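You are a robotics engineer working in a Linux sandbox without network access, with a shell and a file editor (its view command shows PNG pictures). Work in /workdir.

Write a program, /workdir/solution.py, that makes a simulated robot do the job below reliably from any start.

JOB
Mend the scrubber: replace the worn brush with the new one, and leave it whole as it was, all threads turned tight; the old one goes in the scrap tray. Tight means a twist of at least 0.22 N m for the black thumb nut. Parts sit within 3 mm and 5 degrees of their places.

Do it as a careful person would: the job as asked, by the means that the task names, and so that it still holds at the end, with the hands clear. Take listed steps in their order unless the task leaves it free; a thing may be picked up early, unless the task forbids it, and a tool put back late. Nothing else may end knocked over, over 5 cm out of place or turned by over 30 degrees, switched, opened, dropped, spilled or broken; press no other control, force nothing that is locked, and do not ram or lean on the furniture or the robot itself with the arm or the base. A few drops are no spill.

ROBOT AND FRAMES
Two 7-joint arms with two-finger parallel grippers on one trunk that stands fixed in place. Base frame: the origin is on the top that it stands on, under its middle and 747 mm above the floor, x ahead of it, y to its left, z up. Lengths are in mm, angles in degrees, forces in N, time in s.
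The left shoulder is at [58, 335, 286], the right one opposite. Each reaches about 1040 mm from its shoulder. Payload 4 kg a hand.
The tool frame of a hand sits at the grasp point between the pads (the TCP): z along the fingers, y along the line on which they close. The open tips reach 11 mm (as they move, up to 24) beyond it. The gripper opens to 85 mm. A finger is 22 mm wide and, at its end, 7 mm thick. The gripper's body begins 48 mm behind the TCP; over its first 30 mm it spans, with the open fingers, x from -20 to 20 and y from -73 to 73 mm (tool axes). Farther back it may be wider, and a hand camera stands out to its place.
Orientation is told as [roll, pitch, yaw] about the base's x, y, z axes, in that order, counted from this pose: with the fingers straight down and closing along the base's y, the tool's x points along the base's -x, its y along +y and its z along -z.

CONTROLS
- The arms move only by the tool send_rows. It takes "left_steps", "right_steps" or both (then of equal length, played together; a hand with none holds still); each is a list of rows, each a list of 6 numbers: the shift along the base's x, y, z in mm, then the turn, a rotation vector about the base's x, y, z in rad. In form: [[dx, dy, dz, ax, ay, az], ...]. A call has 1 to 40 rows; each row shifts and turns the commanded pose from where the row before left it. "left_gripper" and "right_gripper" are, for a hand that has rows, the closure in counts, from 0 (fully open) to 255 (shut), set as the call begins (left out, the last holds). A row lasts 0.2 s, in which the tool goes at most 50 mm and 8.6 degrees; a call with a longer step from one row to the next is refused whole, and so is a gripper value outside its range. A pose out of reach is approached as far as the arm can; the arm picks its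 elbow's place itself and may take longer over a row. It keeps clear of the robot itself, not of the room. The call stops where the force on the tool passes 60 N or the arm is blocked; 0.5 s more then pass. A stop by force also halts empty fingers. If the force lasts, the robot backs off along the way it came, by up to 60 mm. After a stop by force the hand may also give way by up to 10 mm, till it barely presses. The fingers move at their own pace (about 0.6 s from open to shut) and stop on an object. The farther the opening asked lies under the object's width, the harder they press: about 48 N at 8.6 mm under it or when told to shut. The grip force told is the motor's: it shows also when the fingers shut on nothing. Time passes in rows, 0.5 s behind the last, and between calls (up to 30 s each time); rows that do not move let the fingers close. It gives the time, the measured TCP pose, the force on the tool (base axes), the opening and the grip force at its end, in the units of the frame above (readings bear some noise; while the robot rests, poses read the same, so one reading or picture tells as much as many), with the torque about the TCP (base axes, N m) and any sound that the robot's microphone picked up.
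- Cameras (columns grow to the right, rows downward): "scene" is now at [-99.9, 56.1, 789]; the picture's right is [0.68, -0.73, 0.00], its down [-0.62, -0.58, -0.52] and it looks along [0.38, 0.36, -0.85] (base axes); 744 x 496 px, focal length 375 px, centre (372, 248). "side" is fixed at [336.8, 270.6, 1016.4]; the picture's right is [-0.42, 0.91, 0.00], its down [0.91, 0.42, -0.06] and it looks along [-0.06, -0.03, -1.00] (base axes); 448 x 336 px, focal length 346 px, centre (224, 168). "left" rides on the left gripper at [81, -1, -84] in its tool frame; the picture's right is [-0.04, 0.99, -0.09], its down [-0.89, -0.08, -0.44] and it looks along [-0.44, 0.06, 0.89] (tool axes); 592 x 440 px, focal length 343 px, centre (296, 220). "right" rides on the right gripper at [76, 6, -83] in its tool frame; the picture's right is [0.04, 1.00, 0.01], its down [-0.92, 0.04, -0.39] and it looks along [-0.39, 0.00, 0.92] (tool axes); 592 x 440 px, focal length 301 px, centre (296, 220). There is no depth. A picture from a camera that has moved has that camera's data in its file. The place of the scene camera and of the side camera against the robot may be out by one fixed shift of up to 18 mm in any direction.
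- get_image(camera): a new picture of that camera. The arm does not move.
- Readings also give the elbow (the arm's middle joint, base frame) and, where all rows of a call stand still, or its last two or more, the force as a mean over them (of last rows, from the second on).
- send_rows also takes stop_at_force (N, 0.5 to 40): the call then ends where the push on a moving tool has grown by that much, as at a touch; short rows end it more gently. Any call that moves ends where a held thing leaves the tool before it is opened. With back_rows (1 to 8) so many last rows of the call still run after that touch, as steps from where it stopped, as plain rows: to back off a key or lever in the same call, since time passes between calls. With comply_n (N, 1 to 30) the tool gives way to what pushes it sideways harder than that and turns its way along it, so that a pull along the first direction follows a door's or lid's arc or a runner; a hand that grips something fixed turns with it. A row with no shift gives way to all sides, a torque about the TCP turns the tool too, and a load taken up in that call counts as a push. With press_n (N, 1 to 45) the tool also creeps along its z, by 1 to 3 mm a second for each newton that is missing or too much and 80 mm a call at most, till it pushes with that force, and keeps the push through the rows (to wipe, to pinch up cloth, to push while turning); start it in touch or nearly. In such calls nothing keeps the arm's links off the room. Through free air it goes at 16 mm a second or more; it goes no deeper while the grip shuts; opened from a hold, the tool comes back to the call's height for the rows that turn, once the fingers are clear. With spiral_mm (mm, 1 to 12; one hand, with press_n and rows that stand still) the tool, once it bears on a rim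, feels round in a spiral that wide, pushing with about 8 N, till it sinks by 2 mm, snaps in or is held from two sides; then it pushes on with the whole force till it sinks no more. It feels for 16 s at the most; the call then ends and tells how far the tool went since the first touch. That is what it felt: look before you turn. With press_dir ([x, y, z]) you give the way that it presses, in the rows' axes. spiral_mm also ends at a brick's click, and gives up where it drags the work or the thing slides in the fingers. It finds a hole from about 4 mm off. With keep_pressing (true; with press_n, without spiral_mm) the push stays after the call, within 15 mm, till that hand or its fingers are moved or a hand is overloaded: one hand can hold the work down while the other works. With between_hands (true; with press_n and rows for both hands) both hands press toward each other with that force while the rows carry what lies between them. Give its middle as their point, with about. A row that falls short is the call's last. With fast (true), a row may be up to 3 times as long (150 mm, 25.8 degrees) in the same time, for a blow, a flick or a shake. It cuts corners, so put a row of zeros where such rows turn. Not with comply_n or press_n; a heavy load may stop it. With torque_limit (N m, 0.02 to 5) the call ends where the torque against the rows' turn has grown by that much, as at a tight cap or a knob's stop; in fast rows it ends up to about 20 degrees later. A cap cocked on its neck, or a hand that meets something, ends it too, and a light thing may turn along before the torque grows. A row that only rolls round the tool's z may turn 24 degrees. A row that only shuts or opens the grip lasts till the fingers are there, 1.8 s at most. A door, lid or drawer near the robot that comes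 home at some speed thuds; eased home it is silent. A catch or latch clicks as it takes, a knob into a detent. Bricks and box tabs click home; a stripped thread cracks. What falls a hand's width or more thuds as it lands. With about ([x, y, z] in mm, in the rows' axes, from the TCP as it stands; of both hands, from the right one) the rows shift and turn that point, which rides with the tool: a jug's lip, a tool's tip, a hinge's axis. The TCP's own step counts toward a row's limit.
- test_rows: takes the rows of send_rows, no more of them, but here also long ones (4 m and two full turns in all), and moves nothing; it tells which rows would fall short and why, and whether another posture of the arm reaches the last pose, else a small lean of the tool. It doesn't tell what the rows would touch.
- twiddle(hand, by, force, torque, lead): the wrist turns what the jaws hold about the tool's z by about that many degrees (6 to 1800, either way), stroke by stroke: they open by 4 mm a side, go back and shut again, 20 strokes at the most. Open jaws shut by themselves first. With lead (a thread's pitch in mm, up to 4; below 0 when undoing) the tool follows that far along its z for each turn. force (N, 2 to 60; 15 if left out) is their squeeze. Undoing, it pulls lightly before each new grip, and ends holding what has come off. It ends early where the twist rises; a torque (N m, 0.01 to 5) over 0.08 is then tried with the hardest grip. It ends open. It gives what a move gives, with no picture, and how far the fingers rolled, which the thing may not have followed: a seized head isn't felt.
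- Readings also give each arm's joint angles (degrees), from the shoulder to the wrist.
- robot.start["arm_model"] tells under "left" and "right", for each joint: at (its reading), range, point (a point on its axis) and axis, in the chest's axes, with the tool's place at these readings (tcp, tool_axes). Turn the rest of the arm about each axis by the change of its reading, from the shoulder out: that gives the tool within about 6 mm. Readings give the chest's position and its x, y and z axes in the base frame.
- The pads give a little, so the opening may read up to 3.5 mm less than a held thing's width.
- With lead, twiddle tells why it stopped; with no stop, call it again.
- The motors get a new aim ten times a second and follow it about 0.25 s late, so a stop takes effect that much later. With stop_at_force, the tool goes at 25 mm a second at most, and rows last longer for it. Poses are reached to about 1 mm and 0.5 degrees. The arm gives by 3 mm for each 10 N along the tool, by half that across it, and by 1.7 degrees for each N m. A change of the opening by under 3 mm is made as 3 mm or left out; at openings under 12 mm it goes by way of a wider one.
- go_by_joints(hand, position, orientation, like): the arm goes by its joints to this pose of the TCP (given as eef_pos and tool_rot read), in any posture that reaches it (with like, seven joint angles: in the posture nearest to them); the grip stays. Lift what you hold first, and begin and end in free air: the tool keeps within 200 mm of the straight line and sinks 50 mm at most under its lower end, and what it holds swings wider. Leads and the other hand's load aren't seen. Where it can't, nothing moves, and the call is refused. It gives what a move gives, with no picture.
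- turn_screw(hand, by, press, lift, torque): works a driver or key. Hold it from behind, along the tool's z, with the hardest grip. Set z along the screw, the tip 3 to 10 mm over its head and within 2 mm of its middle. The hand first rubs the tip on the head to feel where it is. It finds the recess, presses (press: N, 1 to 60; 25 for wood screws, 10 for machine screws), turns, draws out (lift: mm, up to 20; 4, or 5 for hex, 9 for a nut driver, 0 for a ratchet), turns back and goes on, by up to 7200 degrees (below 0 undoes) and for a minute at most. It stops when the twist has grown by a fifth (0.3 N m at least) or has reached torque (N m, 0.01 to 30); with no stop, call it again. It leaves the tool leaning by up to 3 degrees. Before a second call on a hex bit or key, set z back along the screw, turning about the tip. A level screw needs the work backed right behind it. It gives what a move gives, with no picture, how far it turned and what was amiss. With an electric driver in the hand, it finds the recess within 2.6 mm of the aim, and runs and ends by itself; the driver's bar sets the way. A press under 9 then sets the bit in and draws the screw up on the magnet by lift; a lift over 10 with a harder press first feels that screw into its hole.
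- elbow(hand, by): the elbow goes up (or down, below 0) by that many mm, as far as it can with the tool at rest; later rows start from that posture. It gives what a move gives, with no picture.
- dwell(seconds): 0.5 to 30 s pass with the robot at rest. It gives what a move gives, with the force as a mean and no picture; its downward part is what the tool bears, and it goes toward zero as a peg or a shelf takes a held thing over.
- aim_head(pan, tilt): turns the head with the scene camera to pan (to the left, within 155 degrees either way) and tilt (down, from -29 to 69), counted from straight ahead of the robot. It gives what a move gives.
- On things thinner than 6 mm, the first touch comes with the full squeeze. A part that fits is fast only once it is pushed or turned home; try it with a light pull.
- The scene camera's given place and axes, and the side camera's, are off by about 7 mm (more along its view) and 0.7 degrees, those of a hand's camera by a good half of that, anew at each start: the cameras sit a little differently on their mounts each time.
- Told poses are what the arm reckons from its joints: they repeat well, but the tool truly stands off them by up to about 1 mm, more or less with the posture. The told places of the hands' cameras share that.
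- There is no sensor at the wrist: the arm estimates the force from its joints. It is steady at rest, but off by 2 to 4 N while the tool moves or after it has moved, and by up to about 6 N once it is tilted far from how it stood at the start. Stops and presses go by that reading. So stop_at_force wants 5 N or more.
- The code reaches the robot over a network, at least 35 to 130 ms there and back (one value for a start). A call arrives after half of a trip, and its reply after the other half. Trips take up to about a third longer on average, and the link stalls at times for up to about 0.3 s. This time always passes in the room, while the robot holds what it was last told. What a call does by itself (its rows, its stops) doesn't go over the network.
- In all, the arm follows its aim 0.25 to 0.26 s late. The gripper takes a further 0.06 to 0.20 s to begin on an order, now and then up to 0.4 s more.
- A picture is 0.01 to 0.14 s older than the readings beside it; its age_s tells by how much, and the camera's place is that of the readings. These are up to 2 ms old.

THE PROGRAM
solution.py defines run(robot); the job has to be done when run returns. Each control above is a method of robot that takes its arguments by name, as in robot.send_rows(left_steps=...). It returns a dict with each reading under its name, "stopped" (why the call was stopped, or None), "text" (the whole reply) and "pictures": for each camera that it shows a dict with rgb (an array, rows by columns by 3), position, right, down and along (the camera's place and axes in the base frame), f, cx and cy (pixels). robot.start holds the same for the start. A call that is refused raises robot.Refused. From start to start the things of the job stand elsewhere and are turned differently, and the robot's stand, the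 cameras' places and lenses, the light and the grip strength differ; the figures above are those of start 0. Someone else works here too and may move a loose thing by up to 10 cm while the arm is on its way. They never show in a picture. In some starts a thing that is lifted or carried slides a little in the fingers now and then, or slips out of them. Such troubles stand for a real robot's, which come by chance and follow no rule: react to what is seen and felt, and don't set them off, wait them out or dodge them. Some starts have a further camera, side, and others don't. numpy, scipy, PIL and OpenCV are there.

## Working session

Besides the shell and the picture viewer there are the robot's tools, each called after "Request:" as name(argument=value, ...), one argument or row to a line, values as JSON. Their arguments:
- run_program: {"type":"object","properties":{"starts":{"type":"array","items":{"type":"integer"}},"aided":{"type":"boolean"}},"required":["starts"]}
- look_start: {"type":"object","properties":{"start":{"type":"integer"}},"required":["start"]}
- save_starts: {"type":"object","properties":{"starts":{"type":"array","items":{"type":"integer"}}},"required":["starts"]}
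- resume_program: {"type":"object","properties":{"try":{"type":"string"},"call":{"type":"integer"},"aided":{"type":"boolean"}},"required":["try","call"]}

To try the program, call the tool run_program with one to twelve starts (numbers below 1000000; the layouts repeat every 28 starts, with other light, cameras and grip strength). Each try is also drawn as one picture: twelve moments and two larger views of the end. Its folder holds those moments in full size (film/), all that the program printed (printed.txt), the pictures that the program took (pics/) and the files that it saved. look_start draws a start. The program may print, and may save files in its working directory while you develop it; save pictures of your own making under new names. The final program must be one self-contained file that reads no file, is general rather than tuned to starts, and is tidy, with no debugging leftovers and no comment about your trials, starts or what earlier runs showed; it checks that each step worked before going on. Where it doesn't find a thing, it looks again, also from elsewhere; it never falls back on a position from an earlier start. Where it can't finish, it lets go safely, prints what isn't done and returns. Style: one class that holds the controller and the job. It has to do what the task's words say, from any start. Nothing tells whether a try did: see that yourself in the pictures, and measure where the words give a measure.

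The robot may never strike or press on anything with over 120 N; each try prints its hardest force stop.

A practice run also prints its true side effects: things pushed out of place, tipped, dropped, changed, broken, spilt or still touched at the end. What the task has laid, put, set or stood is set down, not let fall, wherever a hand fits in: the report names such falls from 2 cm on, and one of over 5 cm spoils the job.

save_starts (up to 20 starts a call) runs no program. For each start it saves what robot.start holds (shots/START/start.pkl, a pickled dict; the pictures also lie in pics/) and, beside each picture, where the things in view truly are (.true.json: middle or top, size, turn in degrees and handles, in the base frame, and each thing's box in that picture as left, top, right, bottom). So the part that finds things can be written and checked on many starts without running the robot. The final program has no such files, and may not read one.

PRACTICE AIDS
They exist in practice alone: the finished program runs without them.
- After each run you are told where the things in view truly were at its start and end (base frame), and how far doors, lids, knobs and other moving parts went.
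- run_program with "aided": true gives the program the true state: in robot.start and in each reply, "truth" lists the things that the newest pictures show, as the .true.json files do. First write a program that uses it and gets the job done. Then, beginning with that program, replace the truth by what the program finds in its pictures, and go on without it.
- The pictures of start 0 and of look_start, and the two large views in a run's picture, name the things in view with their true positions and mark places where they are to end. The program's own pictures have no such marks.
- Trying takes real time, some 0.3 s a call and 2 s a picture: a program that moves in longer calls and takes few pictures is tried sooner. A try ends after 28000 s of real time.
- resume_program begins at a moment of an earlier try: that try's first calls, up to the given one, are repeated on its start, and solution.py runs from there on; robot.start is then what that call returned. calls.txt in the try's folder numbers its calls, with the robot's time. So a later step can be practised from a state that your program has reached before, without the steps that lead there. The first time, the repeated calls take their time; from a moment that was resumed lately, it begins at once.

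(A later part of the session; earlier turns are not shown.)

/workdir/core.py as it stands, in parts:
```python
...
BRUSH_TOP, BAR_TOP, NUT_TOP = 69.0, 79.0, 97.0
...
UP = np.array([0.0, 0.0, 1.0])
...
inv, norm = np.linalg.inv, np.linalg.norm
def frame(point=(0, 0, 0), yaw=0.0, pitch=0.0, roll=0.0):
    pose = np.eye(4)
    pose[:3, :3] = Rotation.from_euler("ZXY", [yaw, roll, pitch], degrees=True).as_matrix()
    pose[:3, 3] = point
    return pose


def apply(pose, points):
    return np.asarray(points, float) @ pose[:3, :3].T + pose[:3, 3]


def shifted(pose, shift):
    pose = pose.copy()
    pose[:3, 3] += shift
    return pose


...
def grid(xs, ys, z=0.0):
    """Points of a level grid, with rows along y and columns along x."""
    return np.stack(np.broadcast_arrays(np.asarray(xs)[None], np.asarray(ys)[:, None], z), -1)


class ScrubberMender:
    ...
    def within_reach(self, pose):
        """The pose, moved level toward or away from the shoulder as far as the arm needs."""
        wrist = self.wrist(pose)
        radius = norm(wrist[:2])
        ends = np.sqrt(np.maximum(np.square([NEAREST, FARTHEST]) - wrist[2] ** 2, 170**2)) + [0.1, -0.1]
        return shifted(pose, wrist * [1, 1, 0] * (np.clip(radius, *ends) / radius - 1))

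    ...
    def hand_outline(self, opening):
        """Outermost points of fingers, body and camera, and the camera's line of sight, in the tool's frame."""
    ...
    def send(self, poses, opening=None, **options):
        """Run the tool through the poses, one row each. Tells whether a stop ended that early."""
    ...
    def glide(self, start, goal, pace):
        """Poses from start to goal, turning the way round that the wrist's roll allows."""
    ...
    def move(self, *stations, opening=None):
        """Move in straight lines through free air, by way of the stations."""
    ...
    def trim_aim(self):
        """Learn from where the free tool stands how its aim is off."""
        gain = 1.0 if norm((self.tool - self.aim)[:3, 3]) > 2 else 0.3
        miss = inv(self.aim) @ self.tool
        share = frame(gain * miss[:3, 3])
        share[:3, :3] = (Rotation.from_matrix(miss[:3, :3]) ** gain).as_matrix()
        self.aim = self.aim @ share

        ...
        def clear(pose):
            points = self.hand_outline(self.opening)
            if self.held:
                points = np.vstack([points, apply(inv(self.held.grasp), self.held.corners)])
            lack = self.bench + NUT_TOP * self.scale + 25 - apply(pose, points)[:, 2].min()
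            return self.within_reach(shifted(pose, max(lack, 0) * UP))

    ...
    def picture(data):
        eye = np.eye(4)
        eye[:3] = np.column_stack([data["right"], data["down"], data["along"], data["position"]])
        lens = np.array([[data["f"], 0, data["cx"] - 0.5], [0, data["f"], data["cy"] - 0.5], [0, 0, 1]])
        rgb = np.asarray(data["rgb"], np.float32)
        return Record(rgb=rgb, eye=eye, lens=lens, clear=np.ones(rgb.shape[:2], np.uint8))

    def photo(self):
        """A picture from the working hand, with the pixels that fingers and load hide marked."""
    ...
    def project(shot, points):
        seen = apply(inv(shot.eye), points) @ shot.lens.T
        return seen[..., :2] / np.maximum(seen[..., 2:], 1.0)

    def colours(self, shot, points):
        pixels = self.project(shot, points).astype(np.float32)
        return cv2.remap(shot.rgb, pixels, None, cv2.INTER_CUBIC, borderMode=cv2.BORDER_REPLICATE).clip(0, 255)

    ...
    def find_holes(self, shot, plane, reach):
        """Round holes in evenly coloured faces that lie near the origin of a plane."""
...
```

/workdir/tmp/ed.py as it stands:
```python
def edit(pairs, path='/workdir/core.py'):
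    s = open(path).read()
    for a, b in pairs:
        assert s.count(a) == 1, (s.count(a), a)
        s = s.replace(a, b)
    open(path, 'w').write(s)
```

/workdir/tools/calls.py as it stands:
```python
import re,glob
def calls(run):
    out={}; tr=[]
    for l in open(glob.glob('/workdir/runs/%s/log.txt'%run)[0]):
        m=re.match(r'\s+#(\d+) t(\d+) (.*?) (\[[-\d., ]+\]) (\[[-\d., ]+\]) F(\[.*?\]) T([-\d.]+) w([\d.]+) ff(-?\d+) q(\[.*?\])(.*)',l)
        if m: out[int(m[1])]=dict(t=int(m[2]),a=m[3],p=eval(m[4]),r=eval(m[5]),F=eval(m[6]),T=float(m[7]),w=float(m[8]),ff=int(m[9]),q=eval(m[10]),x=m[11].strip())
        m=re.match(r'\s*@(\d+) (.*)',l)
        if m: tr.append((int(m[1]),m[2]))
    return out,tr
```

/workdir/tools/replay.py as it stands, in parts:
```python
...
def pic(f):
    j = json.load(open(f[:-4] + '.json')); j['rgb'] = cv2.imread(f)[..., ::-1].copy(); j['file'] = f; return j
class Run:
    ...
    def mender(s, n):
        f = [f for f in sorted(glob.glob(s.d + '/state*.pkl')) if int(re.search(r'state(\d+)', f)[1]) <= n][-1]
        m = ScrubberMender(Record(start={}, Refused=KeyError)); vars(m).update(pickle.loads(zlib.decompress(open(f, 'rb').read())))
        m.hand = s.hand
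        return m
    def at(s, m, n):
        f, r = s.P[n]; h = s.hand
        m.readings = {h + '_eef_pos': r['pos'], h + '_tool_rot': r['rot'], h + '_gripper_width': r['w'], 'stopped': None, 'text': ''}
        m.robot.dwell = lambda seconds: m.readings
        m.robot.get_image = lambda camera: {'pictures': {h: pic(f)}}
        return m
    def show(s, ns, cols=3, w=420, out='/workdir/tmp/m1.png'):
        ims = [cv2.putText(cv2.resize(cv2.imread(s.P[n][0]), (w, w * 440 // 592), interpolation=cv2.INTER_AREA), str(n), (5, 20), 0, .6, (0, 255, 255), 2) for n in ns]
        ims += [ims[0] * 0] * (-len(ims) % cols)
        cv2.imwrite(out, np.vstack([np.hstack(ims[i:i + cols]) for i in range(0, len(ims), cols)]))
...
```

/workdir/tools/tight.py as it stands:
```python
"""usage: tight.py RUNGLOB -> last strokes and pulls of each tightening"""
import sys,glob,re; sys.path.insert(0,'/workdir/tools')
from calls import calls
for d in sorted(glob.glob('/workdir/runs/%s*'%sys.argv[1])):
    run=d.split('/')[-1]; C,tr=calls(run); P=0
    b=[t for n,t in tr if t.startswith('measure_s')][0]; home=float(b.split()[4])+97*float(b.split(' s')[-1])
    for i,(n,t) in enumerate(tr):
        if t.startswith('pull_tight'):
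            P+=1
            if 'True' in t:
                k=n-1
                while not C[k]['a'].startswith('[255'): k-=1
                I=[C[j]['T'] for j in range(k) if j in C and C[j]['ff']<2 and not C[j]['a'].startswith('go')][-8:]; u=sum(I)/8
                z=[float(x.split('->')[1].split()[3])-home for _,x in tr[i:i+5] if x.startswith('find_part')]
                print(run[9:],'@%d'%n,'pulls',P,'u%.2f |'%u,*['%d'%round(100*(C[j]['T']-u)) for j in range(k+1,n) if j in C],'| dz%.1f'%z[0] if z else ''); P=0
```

Request:
run_program(
  starts=[197,202,206,209,211,212,213,214,215,216,220,222],
  aided=true,
)

```text
start 197: the program ran to its end; ended at 470 s after 321 calls; force stops 0; side effects: none; picture: runs/023_start197/film.png
truly, at the start (base frame, mm): scrubber base middle [590.0, -392.0, 34.0], turned -59.0 degrees; new brush middle [754.0, -635.0, 28.0], turned -54.0 degrees; clamp bar middle [543.0, -312.0, 62.0], turned -59.0 degrees; side brush middle [631.0, -460.0, 30.0], turned 121.0 degrees; clamp bar middle [638.0, -471.0, 62.0], turned 121.0 degrees; black thumb nut middle [500.0, -338.0, 76.0], turned -59.0 degrees; black thumb nut middle [586.0, -287.0, 77.0], turned -127.0 degrees; black thumb nut middle [595.0, -497.0, 76.0], turned -59.0 degrees; black thumb nut middle [681.0, -446.0, 76.0], turned -59.0 degrees; worn brush middle [547.0, -318.0, 30.0], turned -59.0 degrees; scrub scrap top [330.0, -299.0, -5.0], turned -38.0 degrees; scrap tray middle [330.0, -299.0, 7.0], turned -38.0 degrees; yellow t-shirt middle [160.0, 70.0, 17.0], its own corners (two of the hem, then the upper outer ends) [[176.0, 80.0, -8.0], [109.0, 83.0, -8.0], [66.0, 85.0, -4.0], [257.0, 85.0, -8.0]], the middle of its top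 edge [64.0, 132.0, -7.0], 24% lying open; boot scrubber leaflet middle [735.0, -201.0, 119.0], turned -36.0 degrees
truly, at the end (base frame, mm): scrubber base middle [591.0, -392.0, 34.0], turned -59.0 degrees; new brush middle [754.0, -635.0, 28.0], turned -54.0 degrees; clamp bar middle [543.0, -312.0, 62.0], turned -59.0 degrees; side brush middle [631.0, -460.0, 30.0], turned 121.0 degrees; clamp bar middle [638.0, -471.0, 62.0], turned 121.0 degrees; black thumb nut middle [500.0, -338.0, 76.0], turned -59.0 degrees; black thumb nut middle [371.0, -393.0, 5.0], turned -175.0 degrees; black thumb nut middle [595.0, -497.0, 76.0], turned -59.0 degrees; black thumb nut middle [681.0, -446.0, 76.0], turned -59.0 degrees; worn brush middle [547.0, -318.0, 30.0], turned -59.0 degrees; scrub scrap top [330.0, -299.0, -5.0], turned -38.0 degrees; spares board middle [776.0, -670.0, -5.0], turned -50.0 degrees
DROP thumb nut 112 aside at <60.2 -64.3 135.9 y156.6 t0.1>
Mishap: the thumb nut slipped out of the fingers.
Mishap: the thumb nut was not found.
try: experiment(m)
         ~~~~~~~~~~^^^
  File "solution.py", line 1439, in experiment
    sabotage(m); m.mend()
                 ~~~~~~^^
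  File "solution.py", line 1319, in mend
    while steps and self.attempt(*steps[0][1:]):
                    ~~~~~~~~~~~~^^^^^^^^^^^^^^^
  File "solution.py", line 1396, in snap
    return attempt(step, *a)
  File "solution.py", line 1289, in attempt
    self.find_lost()
    ~~~~~~~~~~~~~~^^
  File "solution.py", line 1433, in find_lost2
    if len(fails) > 1: raise KeyError('gave up')
                       ^^^^^^^^^^^^^^^^^^^^^^^^^
KeyError: 'gave up'

start 202: the program ran to its end; ended at 695 s after 424 calls; force stops 3, the hardest at 170 N; side effects: none; picture: runs/023_start202/film.png
truly, at the start (base frame, mm): scrubber base middle [522.0, -393.0, 42.0], turned -62.0 degrees; new brush middle [724.0, -640.0, 34.0], turned 127.0 degrees; clamp bar middle [477.0, -309.0, 71.0], turned -62.0 degrees; side brush middle [561.0, -466.0, 37.0], turned 118.0 degrees; clamp bar middle [567.0, -478.0, 71.0], turned 118.0 degrees; black thumb nut middle [431.0, -334.0, 86.0], turned -26.0 degrees; black thumb nut middle [523.0, -285.0, 85.0], turned -62.0 degrees; black thumb nut middle [522.0, -502.0, 85.0], turned -62.0 degrees; black thumb nut middle [613.0, -453.0, 85.0], turned -62.0 degrees; worn brush middle [480.0, -315.0, 37.0], turned -62.0 degrees; scrub scrap top [277.0, -253.0, 1.0], turned -48.0 degrees; boot scrubber leaflet middle [733.0, -211.0, 120.0], turned -50.0 degrees
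truly, at the end (base frame, mm): scrubber base middle [524.0, -396.0, 42.0], turned -62.0 degrees; new brush middle [724.0, -640.0, 34.0], turned 127.0 degrees; clamp bar middle [463.0, -258.0, 2.0], turned 126.0 degrees; side brush middle [563.0, -470.0, 37.0], turned 118.0 degrees; clamp bar middle [569.0, -481.0, 71.0], turned 118.0 degrees; black thumb nut middle [353.0, -405.0, 6.0], turned 158.0 degrees; black thumb nut middle [470.0, -215.0, 6.0], turned 33.0 degrees; black thumb nut middle [523.0, -505.0, 85.0], turned -62.0 degrees; black thumb nut middle [614.0, -457.0, 85.0], turned -62.0 degrees; worn brush middle [484.0, -318.0, 37.0], turned -62.0 degrees; scrub scrap top [277.0, -253.0, 1.0], turned -48.0 degrees; scrap tray middle [277.0, -253.0, 13.0], turned -48.0 degrees; boot scrubber leaflet middle [733.0, -211.0, 120.0], turned -50.0 degrees
DROP thumb nut 63 aside at <-42.3 -157.2 139.2 y-107.0 t0.3>
Mishap: the thumb nut slipped out of the fingers.
FOUND <-43.3 -157.2 17.8 y-28.3 t0.0> False
DROP thumb nut 59 aside at <23.0 -148.4 140.3 y-139.6 t0.3>
Mishap: the thumb nut slipped out of the fingers.
FOUND <24.8 -146.9 18.2 y151.5 t0.0> False
DROP clamp bar 39 aside at <-7.7 -133.9 132.2 y-13.0 t0.0>
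Mishap: the clamp bar slipped out of the fingers.
FOUND <-13.5 -146.9 11.8 y7.7 t0.0> False
Mishap: the fingers met something at the clamp bar.
Mishap: the arm did not get there (stopped in row 3 (right hand): the force on the tool passed its limit at 62 N (the readings are from after the stop); the commanded pose is now the measured one).
Mishap: the arm did not get there (stopped in row 3 (right hand): the force on the tool passed its limit at 69 N (the readings are from after the stop); the commanded pose is now the measured one).
Mishap: the arm did not get there (stopped in row 3 (right hand): the force on the tool passed its limit at 170 N (the readings are from after the stop); the commanded pose is now the measured one).
Mishap: the fingers met something at the clamp bar.
Mishap: the fingers met something at the clamp bar.
Mishap: the fingers met something at the clamp bar.
Not done: take off the clamp bar; put the worn brush in the tray; fit the new brush; fit the clamp bar; fit and tighten the first nut; fit and tighten the second nut; check that the third nut is tight; check that the fourth nut is tight; bring the hand clear.

start 206: the program ran to its end; ended at 383 s after 248 calls; force stops 0; side effects: none; picture: runs/023_start206/film.png
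truly, at the start (base frame, mm): scrubber base middle [431.0, -566.0, 38.0], turned -48.0 degrees; new brush middle [616.0, -753.0, 30.0], turned -84.0 degrees; clamp bar middle [366.0, -494.0, 68.0], turned -48.0 degrees; side brush middle [488.0, -628.0, 33.0], turned 132.0 degrees; clamp bar middle [497.0, -637.0, 68.0], turned 132.0 degrees; black thumb nut middle [327.0, -530.0, 82.0], turned -48.0 degrees; black thumb nut middle [405.0, -459.0, 83.0], turned -11.0 degrees; black thumb nut middle [458.0, -673.0, 82.0], turned -48.0 degrees; black thumb nut middle [536.0, -602.0, 82.0], turned -48.0 degrees; worn brush middle [371.0, -499.0, 33.0], turned -48.0 degrees; scrub scrap top [276.0, -297.0, -3.0], turned -52.0 degrees; scrap tray middle [276.0, -297.0, 9.0], turned -52.0 degrees; boot scrubber leaflet middle [664.0, -348.0, 122.0], turned -47.0 degrees
truly, at the end (base frame, mm): scrubber base middle [431.0, -566.0, 38.0], turned -48.0 degrees; new brush middle [616.0, -753.0, 30.0], turned -84.0 degrees; clamp bar middle [366.0, -494.0, 68.0], turned -48.0 degrees; side brush middle [488.0, -628.0, 33.0], turned 132.0 degrees; clamp bar middle [497.0, -637.0, 68.0], turned 132.0 degrees; black thumb nut middle [327.0, -530.0, 82.0], turned -47.0 degrees; black thumb nut middle [408.0, -513.0, 37.0], turned -89.0 degrees; black thumb nut middle [458.0, -673.0, 82.0], turned -47.0 degrees; black thumb nut middle [536.0, -602.0, 82.0], turned -47.0 degrees; worn brush middle [371.0, -499.0, 33.0], turned -48.0 degrees; scrub scrap top [276.0, -297.0, -3.0], turned -52.0 degrees; spares board middle [644.0, -739.0, -3.0], turned -39.0 degrees
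DROP thumb nut 93 aside at <39.5 -90.9 141.5 y112.2 t0.1>
Mishap: the thumb nut slipped out of the fingers.
Mishap: the thumb nut was not found.
try: experiment(m)
         ~~~~~~~~~~^^^
  File "solution.py", line 1439, in experiment
    sabotage(m); m.mend()
                 ~~~~~~^^
  File "solution.py", line 1319, in mend
    while steps and self.attempt(*steps[0][1:]):
                    ~~~~~~~~~~~~^^^^^^^^^^^^^^^
  File "solution.py", line 1396, in snap
    return attempt(step, *a)
  File "solution.py", line 1289, in attempt
    self.find_lost()
    ~~~~~~~~~~~~~~^^
  File "solution.py", line 1433, in find_lost2
    if len(fails) > 1: raise KeyError('gave up')
                       ^^^^^^^^^^^^^^^^^^^^^^^^^
KeyError: 'gave up'

start 209: the program ran to its end; ended at 660 s after 403 calls; force stops 0; side effects: scrub nut0 on the floor; picture: runs/023_start209/film.png
truly, at the start (base frame, mm): scrubber base middle [551.0, -403.0, 47.0], turned 1.0 degrees; new brush middle [746.0, -641.0, 37.0], turned -78.0 degrees; clamp bar middle [449.0, -405.0, 77.0], turned 1.0 degrees; side brush middle [639.0, -400.0, 41.0], turned -179.0 degrees; clamp bar middle [652.0, -400.0, 77.0], turned -179.0 degrees; black thumb nut middle [450.0, -460.0, 94.0], turned 172.0 degrees; black thumb nut middle [448.0, -350.0, 92.0], turned 1.0 degrees; black thumb nut middle [654.0, -455.0, 92.0], turned 1.0 degrees; black thumb nut middle [651.0, -345.0, 92.0], turned 1.0 degrees; worn brush middle [456.0, -405.0, 41.0], turned 1.0 degrees; scrub scrap top [293.0, -344.0, 3.0], turned -25.0 degrees; scrap tray middle [293.0, -344.0, 16.0], turned -25.0 degrees; yellow t-shirt middle [158.0, 90.0, 25.0], its own corners (two of the hem, then the upper outer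 ends) [[174.0, 100.0, 0.0], [106.0, 104.0, 0.0], [64.0, 105.0, 4.0], [255.0, 105.0, 0.0]], the middle of its top edge [61.0, 152.0, 0.0], 24% lying open
truly, at the end (base frame, mm): scrubber base middle [551.0, -403.0, 47.0], turned 1.0 degrees; new brush middle [746.0, -641.0, 37.0], turned -78.0 degrees; clamp bar middle [449.0, -405.0, 77.0], turned 1.0 degrees; side brush middle [639.0, -400.0, 41.0], turned -179.0 degrees; clamp bar middle [652.0, -400.0, 77.0], turned -179.0 degrees; black thumb nut middle [1222.0, -2229.0, -726.0], turned -126.0 degrees; black thumb nut middle [477.0, -259.0, 8.0], turned 46.0 degrees; black thumb nut middle [654.0, -455.0, 92.0], turned 2.0 degrees; black thumb nut middle [651.0, -345.0, 92.0], turned 2.0 degrees; worn brush middle [456.0, -405.0, 41.0], turned 1.0 degrees; scrub scrap top [293.0, -344.0, 3.0], turned -25.0 degrees; spares board middle [789.0, -628.0, 3.0], turned -39.0 degrees
DROP thumb nut 84 aside at <-133.8 -73.4 146.4 y170.8 t0.1>
Mishap: the thumb nut slipped out of the fingers.
FOUND <-133.7 -75.2 18.8 y88.5 t0.0> False
DROP thumb nut 26 aside at <74.0 -82.0 146.8 y133.1 t0.1>
Mishap: the thumb nut slipped out of the fingers.
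Mishap: the thumb nut was not found.
try: experiment(m)
         ~~~~~~~~~~^^^
  File "solution.py", line 1439, in experiment
    sabotage(m); m.mend()
                 ~~~~~~^^
  File "solution.py", line 1319, in mend
    while steps and self.attempt(*steps[0][1:]):
                    ~~~~~~~~~~~~^^^^^^^^^^^^^^^
  File "solution.py", line 1396, in snap
    return attempt(step, *a)
  File "solution.py", line 1289, in attempt
    self.find_lost()
    ~~~~~~~~~~~~~~^^
  File "solution.py", line 1433, in find_lost2
    if len(fails) > 1: raise KeyError('gave up')
                       ^^^^^^^^^^^^^^^^^^^^^^^^^
KeyError: 'gave up'

start 211: the program ran to its end; ended at 718 s after 462 calls; force stops 0; side effects: none; picture: runs/023_start211/film.png
truly, at the start (base frame, mm): scrubber base middle [554.0, -432.0, 43.0], turned -41.0 degrees; new brush middle [733.0, -630.0, 36.0], turned -48.0 degrees; clamp bar middle [483.0, -371.0, 72.0], turned -41.0 degrees; side brush middle [615.0, -484.0, 39.0], turned 139.0 degrees; clamp bar middle [624.0, -493.0, 72.0], turned 139.0 degrees; black thumb nut middle [450.0, -410.0, 87.0], turned 37.0 degrees; black thumb nut middle [516.0, -333.0, 85.0], turned -41.0 degrees; black thumb nut middle [592.0, -531.0, 85.0], turned -41.0 degrees; black thumb nut middle [657.0, -454.0, 85.0], turned -41.0 degrees; worn brush middle [488.0, -376.0, 39.0], turned -41.0 degrees; scrub scrap top [310.0, -345.0, 4.0], turned -16.0 degrees; scrap tray middle [310.0, -345.0, 15.0], turned -16.0 degrees; boot scrubber leaflet middle [747.0, -180.0, 123.0], turned -51.0 degrees; yellow t-shirt middle [170.0, 96.0, 25.0], its own corners (two of the hem, then the upper outer ends) [[187.0, 105.0, 1.0], [120.0, 114.0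, 1.0], [78.0, 119.0, 5.0], [268.0, 104.0, 0.0]], the middle of its top edge [79.0, 165.0, 1.0], 24% lying open
truly, at the end (base frame, mm): scrubber base middle [553.0, -432.0, 43.0], turned -41.0 degrees; new brush middle [733.0, -630.0, 36.0], turned -48.0 degrees; clamp bar middle [482.0, -371.0, 72.0], turned -41.0 degrees; side brush middle [615.0, -484.0, 39.0], turned 139.0 degrees; clamp bar middle [624.0, -493.0, 72.0], turned 139.0 degrees; black thumb nut middle [263.0, -471.0, 14.0], turned -35.0 degrees; black thumb nut middle [485.0, -243.0, 8.0], turned -40.0 degrees; black thumb nut middle [592.0, -531.0, 85.0], turned -41.0 degrees; black thumb nut middle [657.0, -454.0, 85.0], turned -41.0 degrees; worn brush middle [488.0, -376.0, 39.0], turned -41.0 degrees; scrub scrap top [310.0, -345.0, 4.0], turned -16.0 degrees; spares board middle [769.0, -620.0, 4.0], turned -41.0 degrees
DROP thumb nut 41 aside at <-72.8 -129.1 137.4 y-173.4 t0.0>
Mishap: the thumb nut slipped out of the fingers.
FOUND <-127.2 -185.3 18.1 y130.6 t0.0> False
DROP thumb nut 20 aside at <69.0 -82.6 137.2 y-154.4 t0.1>
Mishap: the thumb nut slipped out of the fingers.
Mishap: the thumb nut was not found.
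try: experiment(m)
         ~~~~~~~~~~^^^
  File "solution.py", line 1439, in experiment
    sabotage(m); m.mend()
                 ~~~~~~^^
  File "solution.py", line 1319, in mend
    while steps and self.attempt(*steps[0][1:]):
                    ~~~~~~~~~~~~^^^^^^^^^^^^^^^
  File "solution.py", line 1396, in snap
    return attempt(step, *a)
  File "solution.py", line 1289, in attempt
    self.find_lost()
    ~~~~~~~~~~~~~~^^
  File "solution.py", line 1433, in find_lost2
    if len(fails) > 1: raise KeyError('gave up')
                       ^^^^^^^^^^^^^^^^^^^^^^^^^
KeyError: 'gave up'

start 212: the program ran to its end; ended at 1338 s after 754 calls; force stops 0; side effects: none; picture: runs/023_start212/film.png
truly, at the start (base frame, mm): scrubber base middle [421.0, 311.0, 33.0], turned 49.0 degrees; new brush middle [574.0, 560.0, 26.0], turned -29.0 degrees; clamp bar middle [360.0, 242.0, 61.0], turned 49.0 degrees; side brush middle [473.0, 370.0, 29.0], turned -131.0 degrees; clamp bar middle [481.0, 380.0, 61.0], turned -131.0 degrees; black thumb nut middle [397.0, 209.0, 76.0], turned -141.0 degrees; black thumb nut middle [323.0, 275.0, 75.0], turned -164.0 degrees; black thumb nut middle [519.0, 347.0, 74.0], turned 49.0 degrees; black thumb nut middle [444.0, 412.0, 74.0], turned 49.0 degrees; worn brush middle [365.0, 247.0, 29.0], turned 49.0 degrees; scrub scrap top [186.0, 122.0, -6.0], turned 57.0 degrees; scrap tray middle [186.0, 122.0, 6.0], turned 57.0 degrees; spares board middle [567.0, 584.0, -6.0], turned 47.0 degrees; boot scrubber leaflet middle [159.0, 615.0, 117.0], turned 48.0 degrees
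truly, at the end (base frame, mm): scrubber base middle [421.0, 311.0, 33.0], turned 49.0 degrees; new brush middle [369.0, 251.0, 29.0], turned 49.0 degrees; clamp bar middle [360.0, 241.0, 61.0], turned 49.0 degrees; side brush middle [473.0, 370.0, 29.0], turned -131.0 degrees; clamp bar middle [481.0, 380.0, 61.0], turned -131.0 degrees; black thumb nut middle [398.0, 209.0, 74.0], turned 2.0 degrees; black thumb nut middle [323.0, 275.0, 74.0], turned 69.0 degrees; black thumb nut middle [519.0, 347.0, 74.0], turned 28.0 degrees; black thumb nut middle [444.0, 412.0, 74.0], turned 37.0 degrees; worn brush middle [189.0, 124.0, 22.0], turned 57.0 degrees; scrub scrap top [186.0, 122.0, -6.0], turned 57.0 degrees; spares board middle [568.0, 584.0, -6.0], turned 47.0 degrees
DROP clamp bar 83 aside at <-39.5 -16.7 126.8 y0.2 t0.4>
Mishap: the clamp bar slipped out of the fingers.
FOUND <-41.7 -13.0 46.8 y8.2 t0.0> False
DROP thumb nut 1 aside at <77.1 -158.7 135.3 y-76.4 t0.2>
Mishap: the thumb nut slipped out of the fingers.
FOUND <77.4 -158.6 17.6 y-138.7 t0.0> False
DROP thumb nut 145 aside at <-50.8 -2.8 134.7 y40.4 t0.5>
Mishap: the thumb nut slipped out of the fingers.
FOUND <-52.1 -1.8 53.6 y41.3 t0.0> False
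The scrubber is mended.

start 213: the program ran to its end; ended at 573 s after 356 calls; force stops 0; side effects: none; picture: runs/023_start213/film.png
truly, at the start (base frame, mm): scrubber base middle [518.0, -511.0, 45.0], turned -52.0 degrees; new brush middle [718.0, -703.0, 36.0], turned 116.0 degrees; clamp bar middle [457.0, -433.0, 75.0], turned -52.0 degrees; side brush middle [571.0, -579.0, 40.0], turned 128.0 degrees; clamp bar middle [579.0, -590.0, 75.0], turned 128.0 degrees; black thumb nut middle [415.0, -466.0, 90.0], turned 100.0 degrees; black thumb nut middle [500.0, -400.0, 91.0], turned 168.0 degrees; black thumb nut middle [536.0, -622.0, 89.0], turned -52.0 degrees; black thumb nut middle [621.0, -557.0, 89.0], turned -52.0 degrees; worn brush middle [462.0, -439.0, 40.0], turned -52.0 degrees; scrub scrap top [277.0, -309.0, 2.0], turned -53.0 degrees; boot scrubber leaflet middle [690.0, -266.0, 128.0], turned -38.0 degrees; scrap tray middle [277.0, -309.0, 15.0], turned -53.0 degrees; yellow t-shirt middle [209.0, 100.0, 24.0], its own corners (two of the hem, then the upper outer ends) [[227.0, 107.0, 0.0], [161.0, 125.0, 0.0], [121.0, 135.0, 4.0], [307.0, 95.0, -1.0]], the middle of its top edge [128.0, 182.0, 0.0], 24% lying open
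truly, at the end (base frame, mm): scrubber base middle [518.0, -511.0, 45.0], turned -52.0 degrees; new brush middle [718.0, -703.0, 36.0], turned 116.0 degrees; clamp bar middle [457.0, -433.0, 75.0], turned -52.0 degrees; side brush middle [571.0, -579.0, 40.0], turned 128.0 degrees; clamp bar middle [579.0, -590.0, 75.0], turned 128.0 degrees; black thumb nut middle [545.0, -289.0, 14.0], turned 53.0 degrees; black thumb nut middle [418.0, -367.0, 8.0], turned -36.0 degrees; black thumb nut middle [536.0, -622.0, 89.0], turned -52.0 degrees; black thumb nut middle [621.0, -557.0, 89.0], turned -52.0 degrees; worn brush middle [462.0, -439.0, 40.0], turned -52.0 degrees; scrub scrap top [277.0, -309.0, 2.0], turned -53.0 degrees; spares board middle [710.0, -679.0, 2.0], turned -44.0 degrees
DROP thumb nut 15 aside at <40.7 -106.2 143.7 y-136.8 t0.1>
Mishap: the thumb nut slipped out of the fingers.
Mishap: the thumb nut was not found.
try: experiment(m)
         ~~~~~~~~~~^^^
  File "solution.py", line 1439, in experiment
    sabotage(m); m.mend()
                 ~~~~~~^^
  File "solution.py", line 1319, in mend
    while steps and self.attempt(*steps[0][1:]):
                    ~~~~~~~~~~~~^^^^^^^^^^^^^^^
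  File "solution.py", line 1396, in snap
    return attempt(step, *a)
  File "solution.py", line 1289, in attempt
    self.find_lost()
    ~~~~~~~~~~~~~~^^
  File "solution.py", line 1433, in find_lost2
    if len(fails) > 1: raise KeyError('gave up')
                       ^^^^^^^^^^^^^^^^^^^^^^^^^
KeyError: 'gave up'

start 214: the program ran to its end; ended at 443 s after 312 calls; force stops 0; side effects: none; picture: runs/023_start214/film.png
truly, at the start (base frame, mm): scrubber base middle [487.0, -596.0, 45.0], turned -62.0 degrees; new brush middle [672.0, -782.0, 36.0], turned 150.0 degrees; clamp bar middle [439.0, -505.0, 76.0], turned -62.0 degrees; side brush middle [528.0, -674.0, 40.0], turned 118.0 degrees; clamp bar middle [534.0, -686.0, 76.0], turned 118.0 degrees; black thumb nut middle [390.0, -531.0, 91.0], turned -62.0 degrees; black thumb nut middle [488.0, -480.0, 94.0], turned -58.0 degrees; black thumb nut middle [485.0, -712.0, 91.0], turned -62.0 degrees; black thumb nut middle [583.0, -661.0, 91.0], turned -62.0 degrees; worn brush middle [443.0, -512.0, 40.0], turned -62.0 degrees; scrub scrap top [257.0, -410.0, 1.0], turned -12.0 degrees; scrap tray middle [257.0, -410.0, 13.0], turned -12.0 degrees; yellow t-shirt middle [201.0, -10.0, 23.0], its own corners (two of the hem, then the upper outer ends) [[218.0, -2.0, -1.0], [152.0, 12.0, -1.0], [111.0, 20.0, 3.0], [299.0, -9.0, -2.0]], the middle of its top edge [115.0, 67.0, -1.0], 24% lying open; boot scrubber leaflet middle [744.0, -351.0, 125.0], turned -34.0 degrees
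truly, at the end (base frame, mm): scrubber base middle [487.0, -596.0, 45.0], turned -62.0 degrees; new brush middle [672.0, -782.0, 36.0], turned 150.0 degrees; clamp bar middle [439.0, -505.0, 76.0], turned -62.0 degrees; side brush middle [528.0, -674.0, 40.0], turned 118.0 degrees; clamp bar middle [534.0, -686.0, 76.0], turned 118.0 degrees; black thumb nut middle [390.0, -531.0, 91.0], turned -62.0 degrees; black thumb nut middle [522.0, -333.0, 13.0], turned 10.0 degrees; black thumb nut middle [485.0, -712.0, 91.0], turned -62.0 degrees; black thumb nut middle [583.0, -661.0, 91.0], turned -62.0 degrees; worn brush middle [443.0, -512.0, 40.0], turned -62.0 degrees; scrub scrap top [257.0, -410.0, 1.0], turned -12.0 degrees; spares board middle [714.0, -830.0, 1.0], turned -56.0 degrees
DROP thumb nut 13 aside at <-49.2 -113.0 146.6 y-127.1 t0.1>
Mishap: the thumb nut slipped out of the fingers.
Mishap: the thumb nut was not found.
try: experiment(m)
         ~~~~~~~~~~^^^
  File "solution.py", line 1439, in experiment
    sabotage(m); m.mend()
                 ~~~~~~^^
  File "solution.py", line 1319, in mend
    while steps and self.attempt(*steps[0][1:]):
                    ~~~~~~~~~~~~^^^^^^^^^^^^^^^
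  File "solution.py", line 1396, in snap
    return attempt(step, *a)
  File "solution.py", line 1289, in attempt
    self.find_lost()
    ~~~~~~~~~~~~~~^^
  File "solution.py", line 1433, in find_lost2
    if len(fails) > 1: raise KeyError('gave up')
                       ^^^^^^^^^^^^^^^^^^^^^^^^^
KeyError: 'gave up'

start 215: the program ran to its end; ended at 697 s after 416 calls; force stops 0; side effects: scrub worn was dropped, not set down; picture: runs/023_start215/film.png
truly, at the start (base frame, mm): scrubber base middle [491.0, -383.0, 45.0], turned -57.0 degrees; new brush middle [657.0, -683.0, 37.0], turned 27.0 degrees; clamp bar middle [438.0, -302.0, 74.0], turned -57.0 degrees; side brush middle [537.0, -453.0, 40.0], turned 123.0 degrees; clamp bar middle [544.0, -464.0, 74.0], turned 123.0 degrees; black thumb nut middle [395.0, -330.0, 90.0], turned -58.0 degrees; black thumb nut middle [482.0, -273.0, 88.0], turned -57.0 degrees; black thumb nut middle [500.0, -493.0, 88.0], turned -57.0 degrees; black thumb nut middle [588.0, -436.0, 88.0], turned -57.0 degrees; worn brush middle [442.0, -308.0, 40.0], turned -57.0 degrees; scrub scrap top [243.0, -232.0, 4.0], turned -53.0 degrees; spares board middle [668.0, -670.0, 4.0], turned -42.0 degrees
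truly, at the end (base frame, mm): scrubber base middle [491.0, -383.0, 45.0], turned -57.0 degrees; new brush middle [657.0, -683.0, 37.0], turned 27.0 degrees; clamp bar middle [359.0, -493.0, 5.0], turned -150.0 degrees; side brush middle [537.0, -453.0, 40.0], turned 123.0 degrees; clamp bar middle [544.0, -464.0, 74.0], turned 123.0 degrees; black thumb nut middle [382.0, -58.0, 9.0], turned -154.0 degrees; black thumb nut middle [394.0, -134.0, 9.0], turned -1.0 degrees; black thumb nut middle [500.0, -493.0, 88.0], turned -57.0 degrees; black thumb nut middle [588.0, -436.0, 88.0], turned -57.0 degrees; worn brush middle [411.0, -241.0, 22.0], turned -44.0 degrees; scrub scrap top [242.0, -231.0, 4.0], turned -52.0 degrees; spares board middle [668.0, -670.0, 4.0], turned -42.0 degrees; boot scrubber leaflet middle [735.0, -259.0, 125.0], turned -36.0 degrees
DROP thumb nut 105 aside at <-54.8 -175.2 140.7 y-113.0 t0.3>
Mishap: the thumb nut slipped out of the fingers.
FOUND <-58.6 -178.9 18.1 y-33.0 t0.0> False
DROP worn brush 32 aside at <13.0 -126.1 186.8 y0.8 t1.8>
Mishap: the worn brush slipped out of the fingers.
Mishap: the worn brush was not found.
try: experiment(m)
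         ~~~~~~~~~~^^^
  File "solution.py", line 1439, in experiment
    sabotage(m); m.mend()
                 ~~~~~~^^
  File "solution.py", line 1319, in mend
    while steps and self.attempt(*steps[0][1:]):
                    ~~~~~~~~~~~~^^^^^^^^^^^^^^^
  File "solution.py", line 1396, in snap
    return attempt(step, *a)
  File "solution.py", line 1289, in attempt
    self.find_lost()
    ~~~~~~~~~~~~~~^^
  File "solution.py", line 1433, in find_lost2
    if len(fails) > 1: raise KeyError('gave up')
                       ^^^^^^^^^^^^^^^^^^^^^^^^^
KeyError: 'gave up'

start 216: the program ran to its end; ended at 1313 s after 811 calls; force stops 1, the hardest at 64 N; side effects: none; picture: runs/023_start216/film.png
truly, at the start (base frame, mm): scrubber base middle [364.0, -642.0, 44.0], turned -42.0 degrees; new brush middle [538.0, -881.0, 35.0], turned -75.0 degrees; clamp bar middle [290.0, -575.0, 74.0], turned -42.0 degrees; side brush middle [427.0, -699.0, 38.0], turned 138.0 degrees; clamp bar middle [437.0, -708.0, 73.0], turned 138.0 degrees; black thumb nut middle [254.0, -615.0, 88.0], turned -42.0 degrees; black thumb nut middle [326.0, -535.0, 89.0], turned -111.0 degrees; black thumb nut middle [401.0, -748.0, 88.0], turned -42.0 degrees; black thumb nut middle [473.0, -668.0, 88.0], turned -42.0 degrees; worn brush middle [296.0, -580.0, 38.0], turned -42.0 degrees; scrub scrap top [193.0, -465.0, 1.0], turned -31.0 degrees; scrap tray middle [193.0, -465.0, 13.0], turned -31.0 degrees; spares board middle [541.0, -898.0, 1.0], turned -40.0 degrees
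truly, at the end (base frame, mm): scrubber base middle [369.0, -686.0, 44.0], turned -33.0 degrees; new brush middle [538.0, -881.0, 35.0], turned -75.0 degrees; clamp bar middle [362.0, -578.0, 14.0], turned 142.0 degrees; side brush middle [440.0, -733.0, 38.0], turned 147.0 degrees; clamp bar middle [451.0, -740.0, 73.0], turned 147.0 degrees; black thumb nut middle [275.0, -792.0, 6.0], turned -81.0 degrees; black thumb nut middle [377.0, -458.0, 6.0], turned -67.0 degrees; black thumb nut middle [422.0, -785.0, 88.0], turned -33.0 degrees; black thumb nut middle [481.0, -696.0, 88.0], turned -33.0 degrees; worn brush middle [291.0, -635.0, 38.0], turned -33.0 degrees; scrub scrap top [193.0, -465.0, 1.0], turned -31.0 degrees; scrap tray middle [193.0, -465.0, 13.0], turned -31.0 degrees; boot scrubber leaflet middle [620.0, -462.0, 122.0], turned -31.0 degrees; spares board middle [541.0, -898.0, 1.0], turned -40.0 degrees
DROP clamp bar 59 aside at <-38.6 -53.3 135.3 y19.8 t0.2>
Mishap: the clamp bar slipped out of the fingers.
FOUND <-76.7 -69.2 21.2 y1.8 t0.0> False
Mishap: the fingers met something at the clamp bar.
Mishap: the fingers met something at the clamp bar.
Mishap: the arm did not get there (stopped in row 3 (right hand): the force on the tool passed its limit at 64 N (the readings are from after the stop); the commanded pose is now the measured one).
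Mishap: the fingers met something at the clamp bar.
Mishap: the fingers met something at the clamp bar.
Mishap: the fingers met something at the clamp bar.
Mishap: the fingers met something at the clamp bar.
Not done: take off the clamp bar; put the worn brush in the tray; fit the new brush; fit the clamp bar; fit and tighten the first nut; fit and tighten the second nut; check that the third nut is tight; check that the fourth nut is tight; bring the hand clear.

start 220: the program ran to its end; ended at 862 s after 529 calls; force stops 0; side effects: scrub brush left was dropped, not set down; picture: runs/023_start220/film.png
truly, at the start (base frame, mm): scrubber base middle [525.0, 484.0, 41.0], turned 48.0 degrees; new brush middle [676.0, 701.0, 32.0], turned -64.0 degrees; clamp bar middle [460.0, 411.0, 71.0], turned 48.0 degrees; side brush middle [582.0, 547.0, 36.0], turned -132.0 degrees; clamp bar middle [590.0, 557.0, 70.0], turned -132.0 degrees; black thumb nut middle [499.0, 375.0, 86.0], turned 54.0 degrees; black thumb nut middle [421.0, 446.0, 85.0], turned -104.0 degrees; black thumb nut middle [630.0, 521.0, 85.0], turned 48.0 degrees; black thumb nut middle [551.0, 592.0, 85.0], turned 48.0 degrees; worn brush middle [465.0, 416.0, 36.0], turned 48.0 degrees; scrub scrap top [323.0, 274.0, -1.0], turned 32.0 degrees; scrap tray middle [323.0, 274.0, 10.0], turned 32.0 degrees; boot scrubber leaflet middle [317.0, 754.0, 119.0], turned 47.0 degrees; spares board middle [678.0, 714.0, -1.0], turned 44.0 degrees
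truly, at the end (base frame, mm): scrubber base middle [525.0, 484.0, 41.0], turned 48.0 degrees; new brush middle [692.0, 657.0, 26.0], turned -67.0 degrees; clamp bar middle [554.0, 283.0, 0.0], turned 130.0 degrees; side brush middle [582.0, 547.0, 36.0], turned -132.0 degrees; clamp bar middle [590.0, 557.0, 70.0], turned -132.0 degrees; black thumb nut middle [339.0, 516.0, 4.0], turned 85.0 degrees; black thumb nut middle [468.0, 300.0, 4.0], turned -23.0 degrees; black thumb nut middle [630.0, 521.0, 85.0], turned 48.0 degrees; black thumb nut middle [551.0, 592.0, 85.0], turned 48.0 degrees; worn brush middle [341.0, 285.0, 29.0], turned 33.0 degrees; scrub scrap top [323.0, 274.0, -1.0], turned 32.0 degrees; scrap tray middle [323.0, 274.0, 10.0], turned 32.0 degrees
DROP thumb nut 46 aside at <5.5 -98.5 141.9 y124.2 t0.2>
Mishap: the thumb nut slipped out of the fingers.
FOUND <5.7 -98.1 99.5 y41.7 t0.0> False
DROP clamp bar 0 aside at <3.3 -98.3 133.8 y1.2 t0.3>
Mishap: the clamp bar slipped out of the fingers.
FOUND <3.3 -98.7 103.1 y1.8 t0.0> True
DROP new brush 2 aside at <-44.7 264.5 183.1 y-110.5 t0.2>
Mishap: the new brush slipped out of the fingers.
Mishap: the new brush was not found.
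try: experiment(m)
         ~~~~~~~~~~^^^
  File "solution.py", line 1439, in experiment
    sabotage(m); m.mend()
                 ~~~~~~^^
  File "solution.py", line 1319, in mend
    while steps and self.attempt(*steps[0][1:]):
                    ~~~~~~~~~~~~^^^^^^^^^^^^^^^
  File "solution.py", line 1396, in snap
    return attempt(step, *a)
  File "solution.py", line 1289, in attempt
    self.find_lost()
    ~~~~~~~~~~~~~~^^
  File "solution.py", line 1433, in find_lost2
    if len(fails) > 1: raise KeyError('gave up')
                       ^^^^^^^^^^^^^^^^^^^^^^^^^
KeyError: 'gave up'

start 222: the program ran to its end; ended at 785 s after 455 calls; force stops 0; side effects: scrub brush left was dropped, not set down; picture: runs/023_start222/film.png
truly, at the start (base frame, mm): scrubber base middle [397.0, 335.0, 35.0], turned 89.0 degrees; new brush middle [543.0, 604.0, 27.0], turned -29.0 degrees; clamp bar middle [396.0, 245.0, 62.0], turned 89.0 degrees; side brush middle [398.0, 412.0, 30.0], turned -91.0 degrees; clamp bar middle [398.0, 424.0, 62.0], turned -91.0 degrees; black thumb nut middle [445.0, 245.0, 75.0], turned 89.0 degrees; black thumb nut middle [348.0, 246.0, 77.0], turned 4.0 degrees; black thumb nut middle [446.0, 424.0, 75.0], turned 89.0 degrees; black thumb nut middle [349.0, 425.0, 75.0], turned 89.0 degrees; worn brush middle [396.0, 252.0, 30.0], turned 89.0 degrees; scrub scrap top [203.0, 156.0, -4.0], turned 65.0 degrees; scrap tray middle [203.0, 156.0, 8.0], turned 65.0 degrees; spares board middle [557.0, 610.0, -4.0], turned 54.0 degrees; boot scrubber leaflet middle [100.0, 624.0, 117.0], turned 58.0 degrees
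truly, at the end (base frame, mm): scrubber base middle [397.0, 335.0, 35.0], turned 89.0 degrees; new brush middle [565.0, 550.0, 22.0], turned -6.0 degrees; clamp bar middle [569.0, 368.0, -3.0], turned 150.0 degrees; side brush middle [398.0, 412.0, 30.0], turned -91.0 degrees; clamp bar middle [398.0, 424.0, 62.0], turned -91.0 degrees; black thumb nut middle [369.0, 102.0, 1.0], turned -41.0 degrees; black thumb nut middle [400.0, 162.0, 1.0], turned -54.0 degrees; black thumb nut middle [446.0, 424.0, 75.0], turned 89.0 degrees; black thumb nut middle [349.0, 425.0, 75.0], turned 89.0 degrees; worn brush middle [206.0, 160.0, 23.0], turned 65.0 degrees; scrub scrap top [203.0, 156.0, -4.0], turned 65.0 degrees; scrap tray middle [203.0, 156.0, 8.0], turned 65.0 degrees
DROP thumb nut 88 aside at <11.1 -171.8 132.2 y49.1 t0.4>
Mishap: the thumb nut slipped out of the fingers.
FOUND <7.6 -166.6 34.3 y0.6 t0.0> False
DROP worn brush 7 aside at <-6.8 -86.1 175.3 y-3.8 t1.9>
Mishap: the worn brush slipped out of the fingers.
FOUND <3.7 -71.9 65.1 y1.9 t0.0> False
DROP new brush 52 aside at <111.8 225.8 170.0 y-102.5 t0.1>
Mishap: the new brush slipped out of the fingers.
Mishap: the new brush was not found.
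try: experiment(m)
         ~~~~~~~~~~^^^
  File "solution.py", line 1439, in experiment
    sabotage(m); m.mend()
                 ~~~~~~^^
  File "solution.py", line 1319, in mend
    while steps and self.attempt(*steps[0][1:]):
                    ~~~~~~~~~~~~^^^^^^^^^^^^^^^
  File "solution.py", line 1396, in snap
    return attempt(step, *a)
  File "solution.py", line 1289, in attempt
    self.find_lost()
    ~~~~~~~~~~~~~~^^
  File "solution.py", line 1433, in find_lost2
    if len(fails) > 1: raise KeyError('gave up')
                       ^^^^^^^^^^^^^^^^^^^^^^^^^
KeyError: 'gave up'
```

```bash
cd /workdir
python3 tools/tight.py 023_start212; cat > tmp/t6.py <<'E'
import sys; sys.path.insert(0,'/workdir/tools')
from replay import *
T={197:[371,-393,5],211:[263,-471,14],213:[545,-289,14],214:[522,-333,13],206:[408,-513,37],215:[411,-241,22],220:[692,657,26],222:[565,550,22],202:[463,-258,2],216:[362,-578,14]}
ims=[]
for s,p in T.items():
    r=Run('023_start%d'%s); ns=sorted(r.P)[-14:]; m=r.mender(ns[0]); best=None
    for n in ns:
        sh=m.picture(pic(r.P[n][0])); sh.eye=sh.eye@m.mount_error; u=m.project(sh,np.array(p,float)); c=norm(u-[296,170])
        if best is None or c<best[0]: best=(c,n,sh,u)
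    c,n,sh,u=best; half=45 if len(ims)<5 else 130
    im=cv2.getRectSubPix(sh.rgb[...,::-1].astype(np.uint8),(2*half,2*half),tuple(map(float,u)))
    ims.append(cv2.putText(cv2.resize(im,(300,300),interpolation=cv2.INTER_CUBIC),'%d #%d'%(s,n),(5,20),0,.6,(0,255,255),2))
cv2.imwrite('/workdir/tmp/m1.png',np.vstack([np.hstack(ims[:5]),np.hstack(ims[5:])]))
E
python3 tmp/t6.py
```

```text
212 @537 pulls 1 u0.02 | 5 3 12 14 44 22 | dz-0.5
212 @698 pulls 1 u-0.02 | 20 1 42 34 | dz0.0
212 @732 pulls 1 u-0.02 | 29 38 -5 
212 @752 pulls 1 u0.06 | 26 -2 6 50 52 
```

View /workdir/tmp/m1.png

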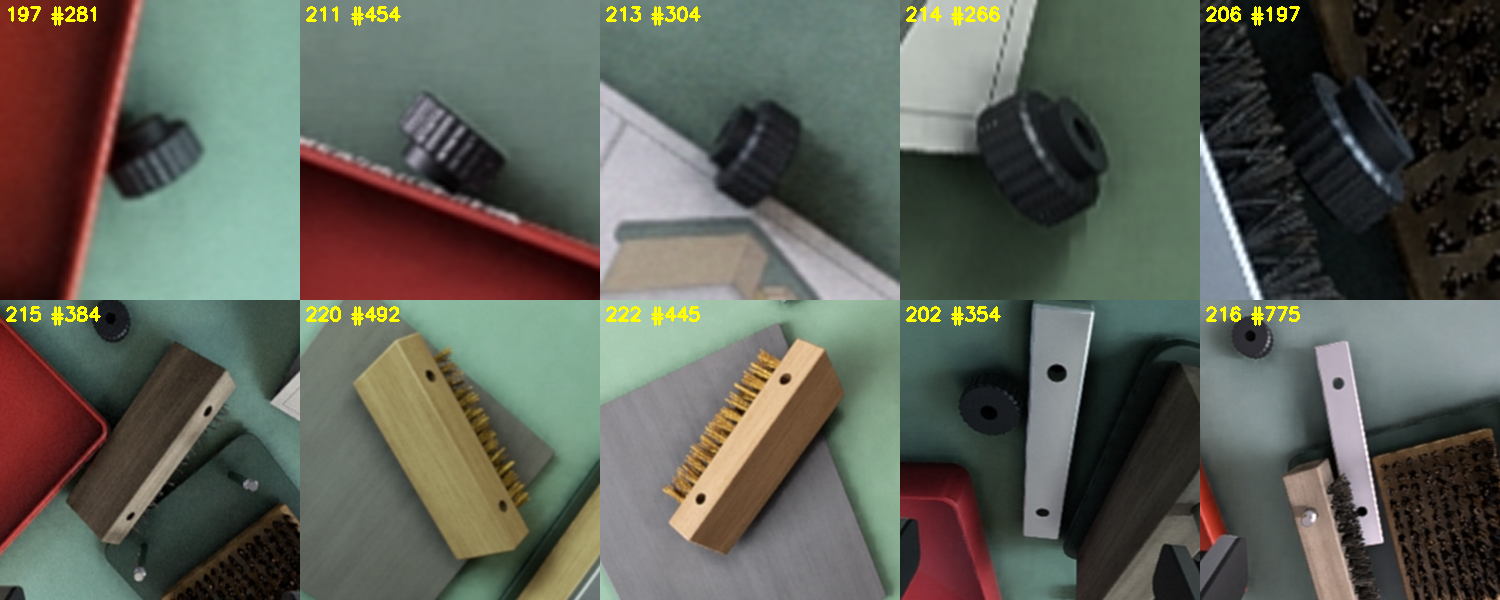

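```bash
cd /workdir/tmp && cp ../core.py core_v5.py && cat > e3.py <<'E'
from ed import edit
edit([
('''TOUCH = 6.0
''','''TOUCH, BUMP = 6.0, 15.0
'''),
('''    def move(self, *stations, opening=None):
        """Move in straight lines through free air, by way of the stations."""
        poses = [self.aim]
        for goal in stations:
            for pose in self.glide(poses[-1], goal, 25 if self.held else 35):
                poses += self.glide(poses[-1], self.within_reach(pose), 40)
        self.send(poses[1:] + self.glide(poses[-1], stations[-1], 25), opening)
        self.trim_aim()
''','''    def move(self, goal, opening=None):
        """Move in a straight line through free air; on the way down among things, slowly and ready to stop."""
        wary = self.depth(goal) > max(self.depth(self.aim), 0) + 5
        poses = [self.aim]
        for pose in self.glide(self.aim, goal, 5 if wary else 25 if self.held else 35):
            poses += self.glide(poses[-1], self.within_reach(pose), 40)
        if self.send(poses[1:] + self.glide(poses[-1], goal, 25), opening, **({"stop_at_force": BUMP} if wary else {})):
            raise RuntimeError("the hand met something on its way down")
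        self.trim_aim()

    def depth(self, pose):
        """How far hand and load are, at a pose, under the height at which they pass well over the scrubber."""
        points = self.hand_outline(self.opening)
        if self.held:
            points = np.vstack([points, apply(inv(self.held.grasp), self.held.corners)])
        return self.bench + NUT_TOP * self.scale + 25 - apply(pose, points)[:, 2].min()
'''),
('''        def clear(pose):
            points = self.hand_outline(self.opening)
            if self.held:
                points = np.vstack([points, apply(inv(self.held.grasp), self.held.corners)])
            lack = self.bench + NUT_TOP * self.scale + 25 - apply(pose, points)[:, 2].min()
            return self.within_reach(shifted(pose, max(lack, 0) * UP))

        start, end = clear(self.aim), clear(goal)
''','''        start, end = (self.within_reach(shifted(pose, max(self.depth(pose), 0) * UP)) for pose in (self.aim, goal))
'''),
])
E
python3 e3.py; grep -n "self.move(" ../core.py | cut -c1-150; cat > t7.py <<'E'
import sys; sys.path.insert(0,'/workdir/tools')
from replay import *
T={215:[411,-241,22],220:[692,657,26],222:[565,550,22]}
ims=[]
for s,p in T.items():
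    r=Run('023_start%d'%s); from calls import calls
    n0=[n for n,t in calls('023_start%d'%s)[1] if 'slipped' in t][-1]; n1=[n for n,t in calls('023_start%d'%s)[1] if 'not found' in t][0]
    ns=[n for n in sorted(r.P) if n0<n<=n1]; m=r.mender(ns[0]); row=[]
    for n in ns[:8]:
        sh=r.at(m,n).photo(); c=np.array(p,float)+25*UP; t=np.arange(-95,95,1.)
        im=m.colours(sh,apply(frame(c),grid(t,-t)))[...,::-1].astype(np.uint8).copy()
        for h in m.find_holes(sh,frame(c),95): cv2.circle(im,(int(h.at[0]-c[0]+95),int(95-h.at[1]+c[1])),8,(255,0,255),1)
        row.append(cv2.putText(im,'%d'%n,(2,12),0,.45,(0,255,255),1))
    ims.append(np.hstack(row))
cv2.imwrite('/workdir/tmp/m1.png',np.vstack(ims))
E
python3 t7.py
```

```text
254:                self.move(pose)
276:                self.move(start)
279:            self.move(goal, opening=opening)
287:            self.move(goal)
308:        self.move(self.within_reach(frame([*self.aim[:2, 3], z], heading) @ FINGERS_DOWN))
881:        self.move(goal @ frame(-gap * UP), opening=self.loose_opening(part))
896:            self.move(self.within_reach(shifted(self.aim, 20 * UP)))
947:        self.move(self.within_reach(self.aim @ frame(-35 * UP)))
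959:        self.move(self.within_reach(self.aim @ frame(-35 * UP)), opening=OPEN)
968:        self.move(above @ part.grasp)
970:            self.move(self.within_reach(shifted(self.aim, 60 * UP)))
1030:                self.move(shifted(goal, 18 * UP), opening=self.loose_opening(nut))
1134:                return self.move(self.within_reach(shifted(self.aim, 35 * UP)))
1283:            self.move(self.within_reach(at_height(self.aim, max(self.aim[2, 3], self.bench + NUT_TOP) + 50)))
```

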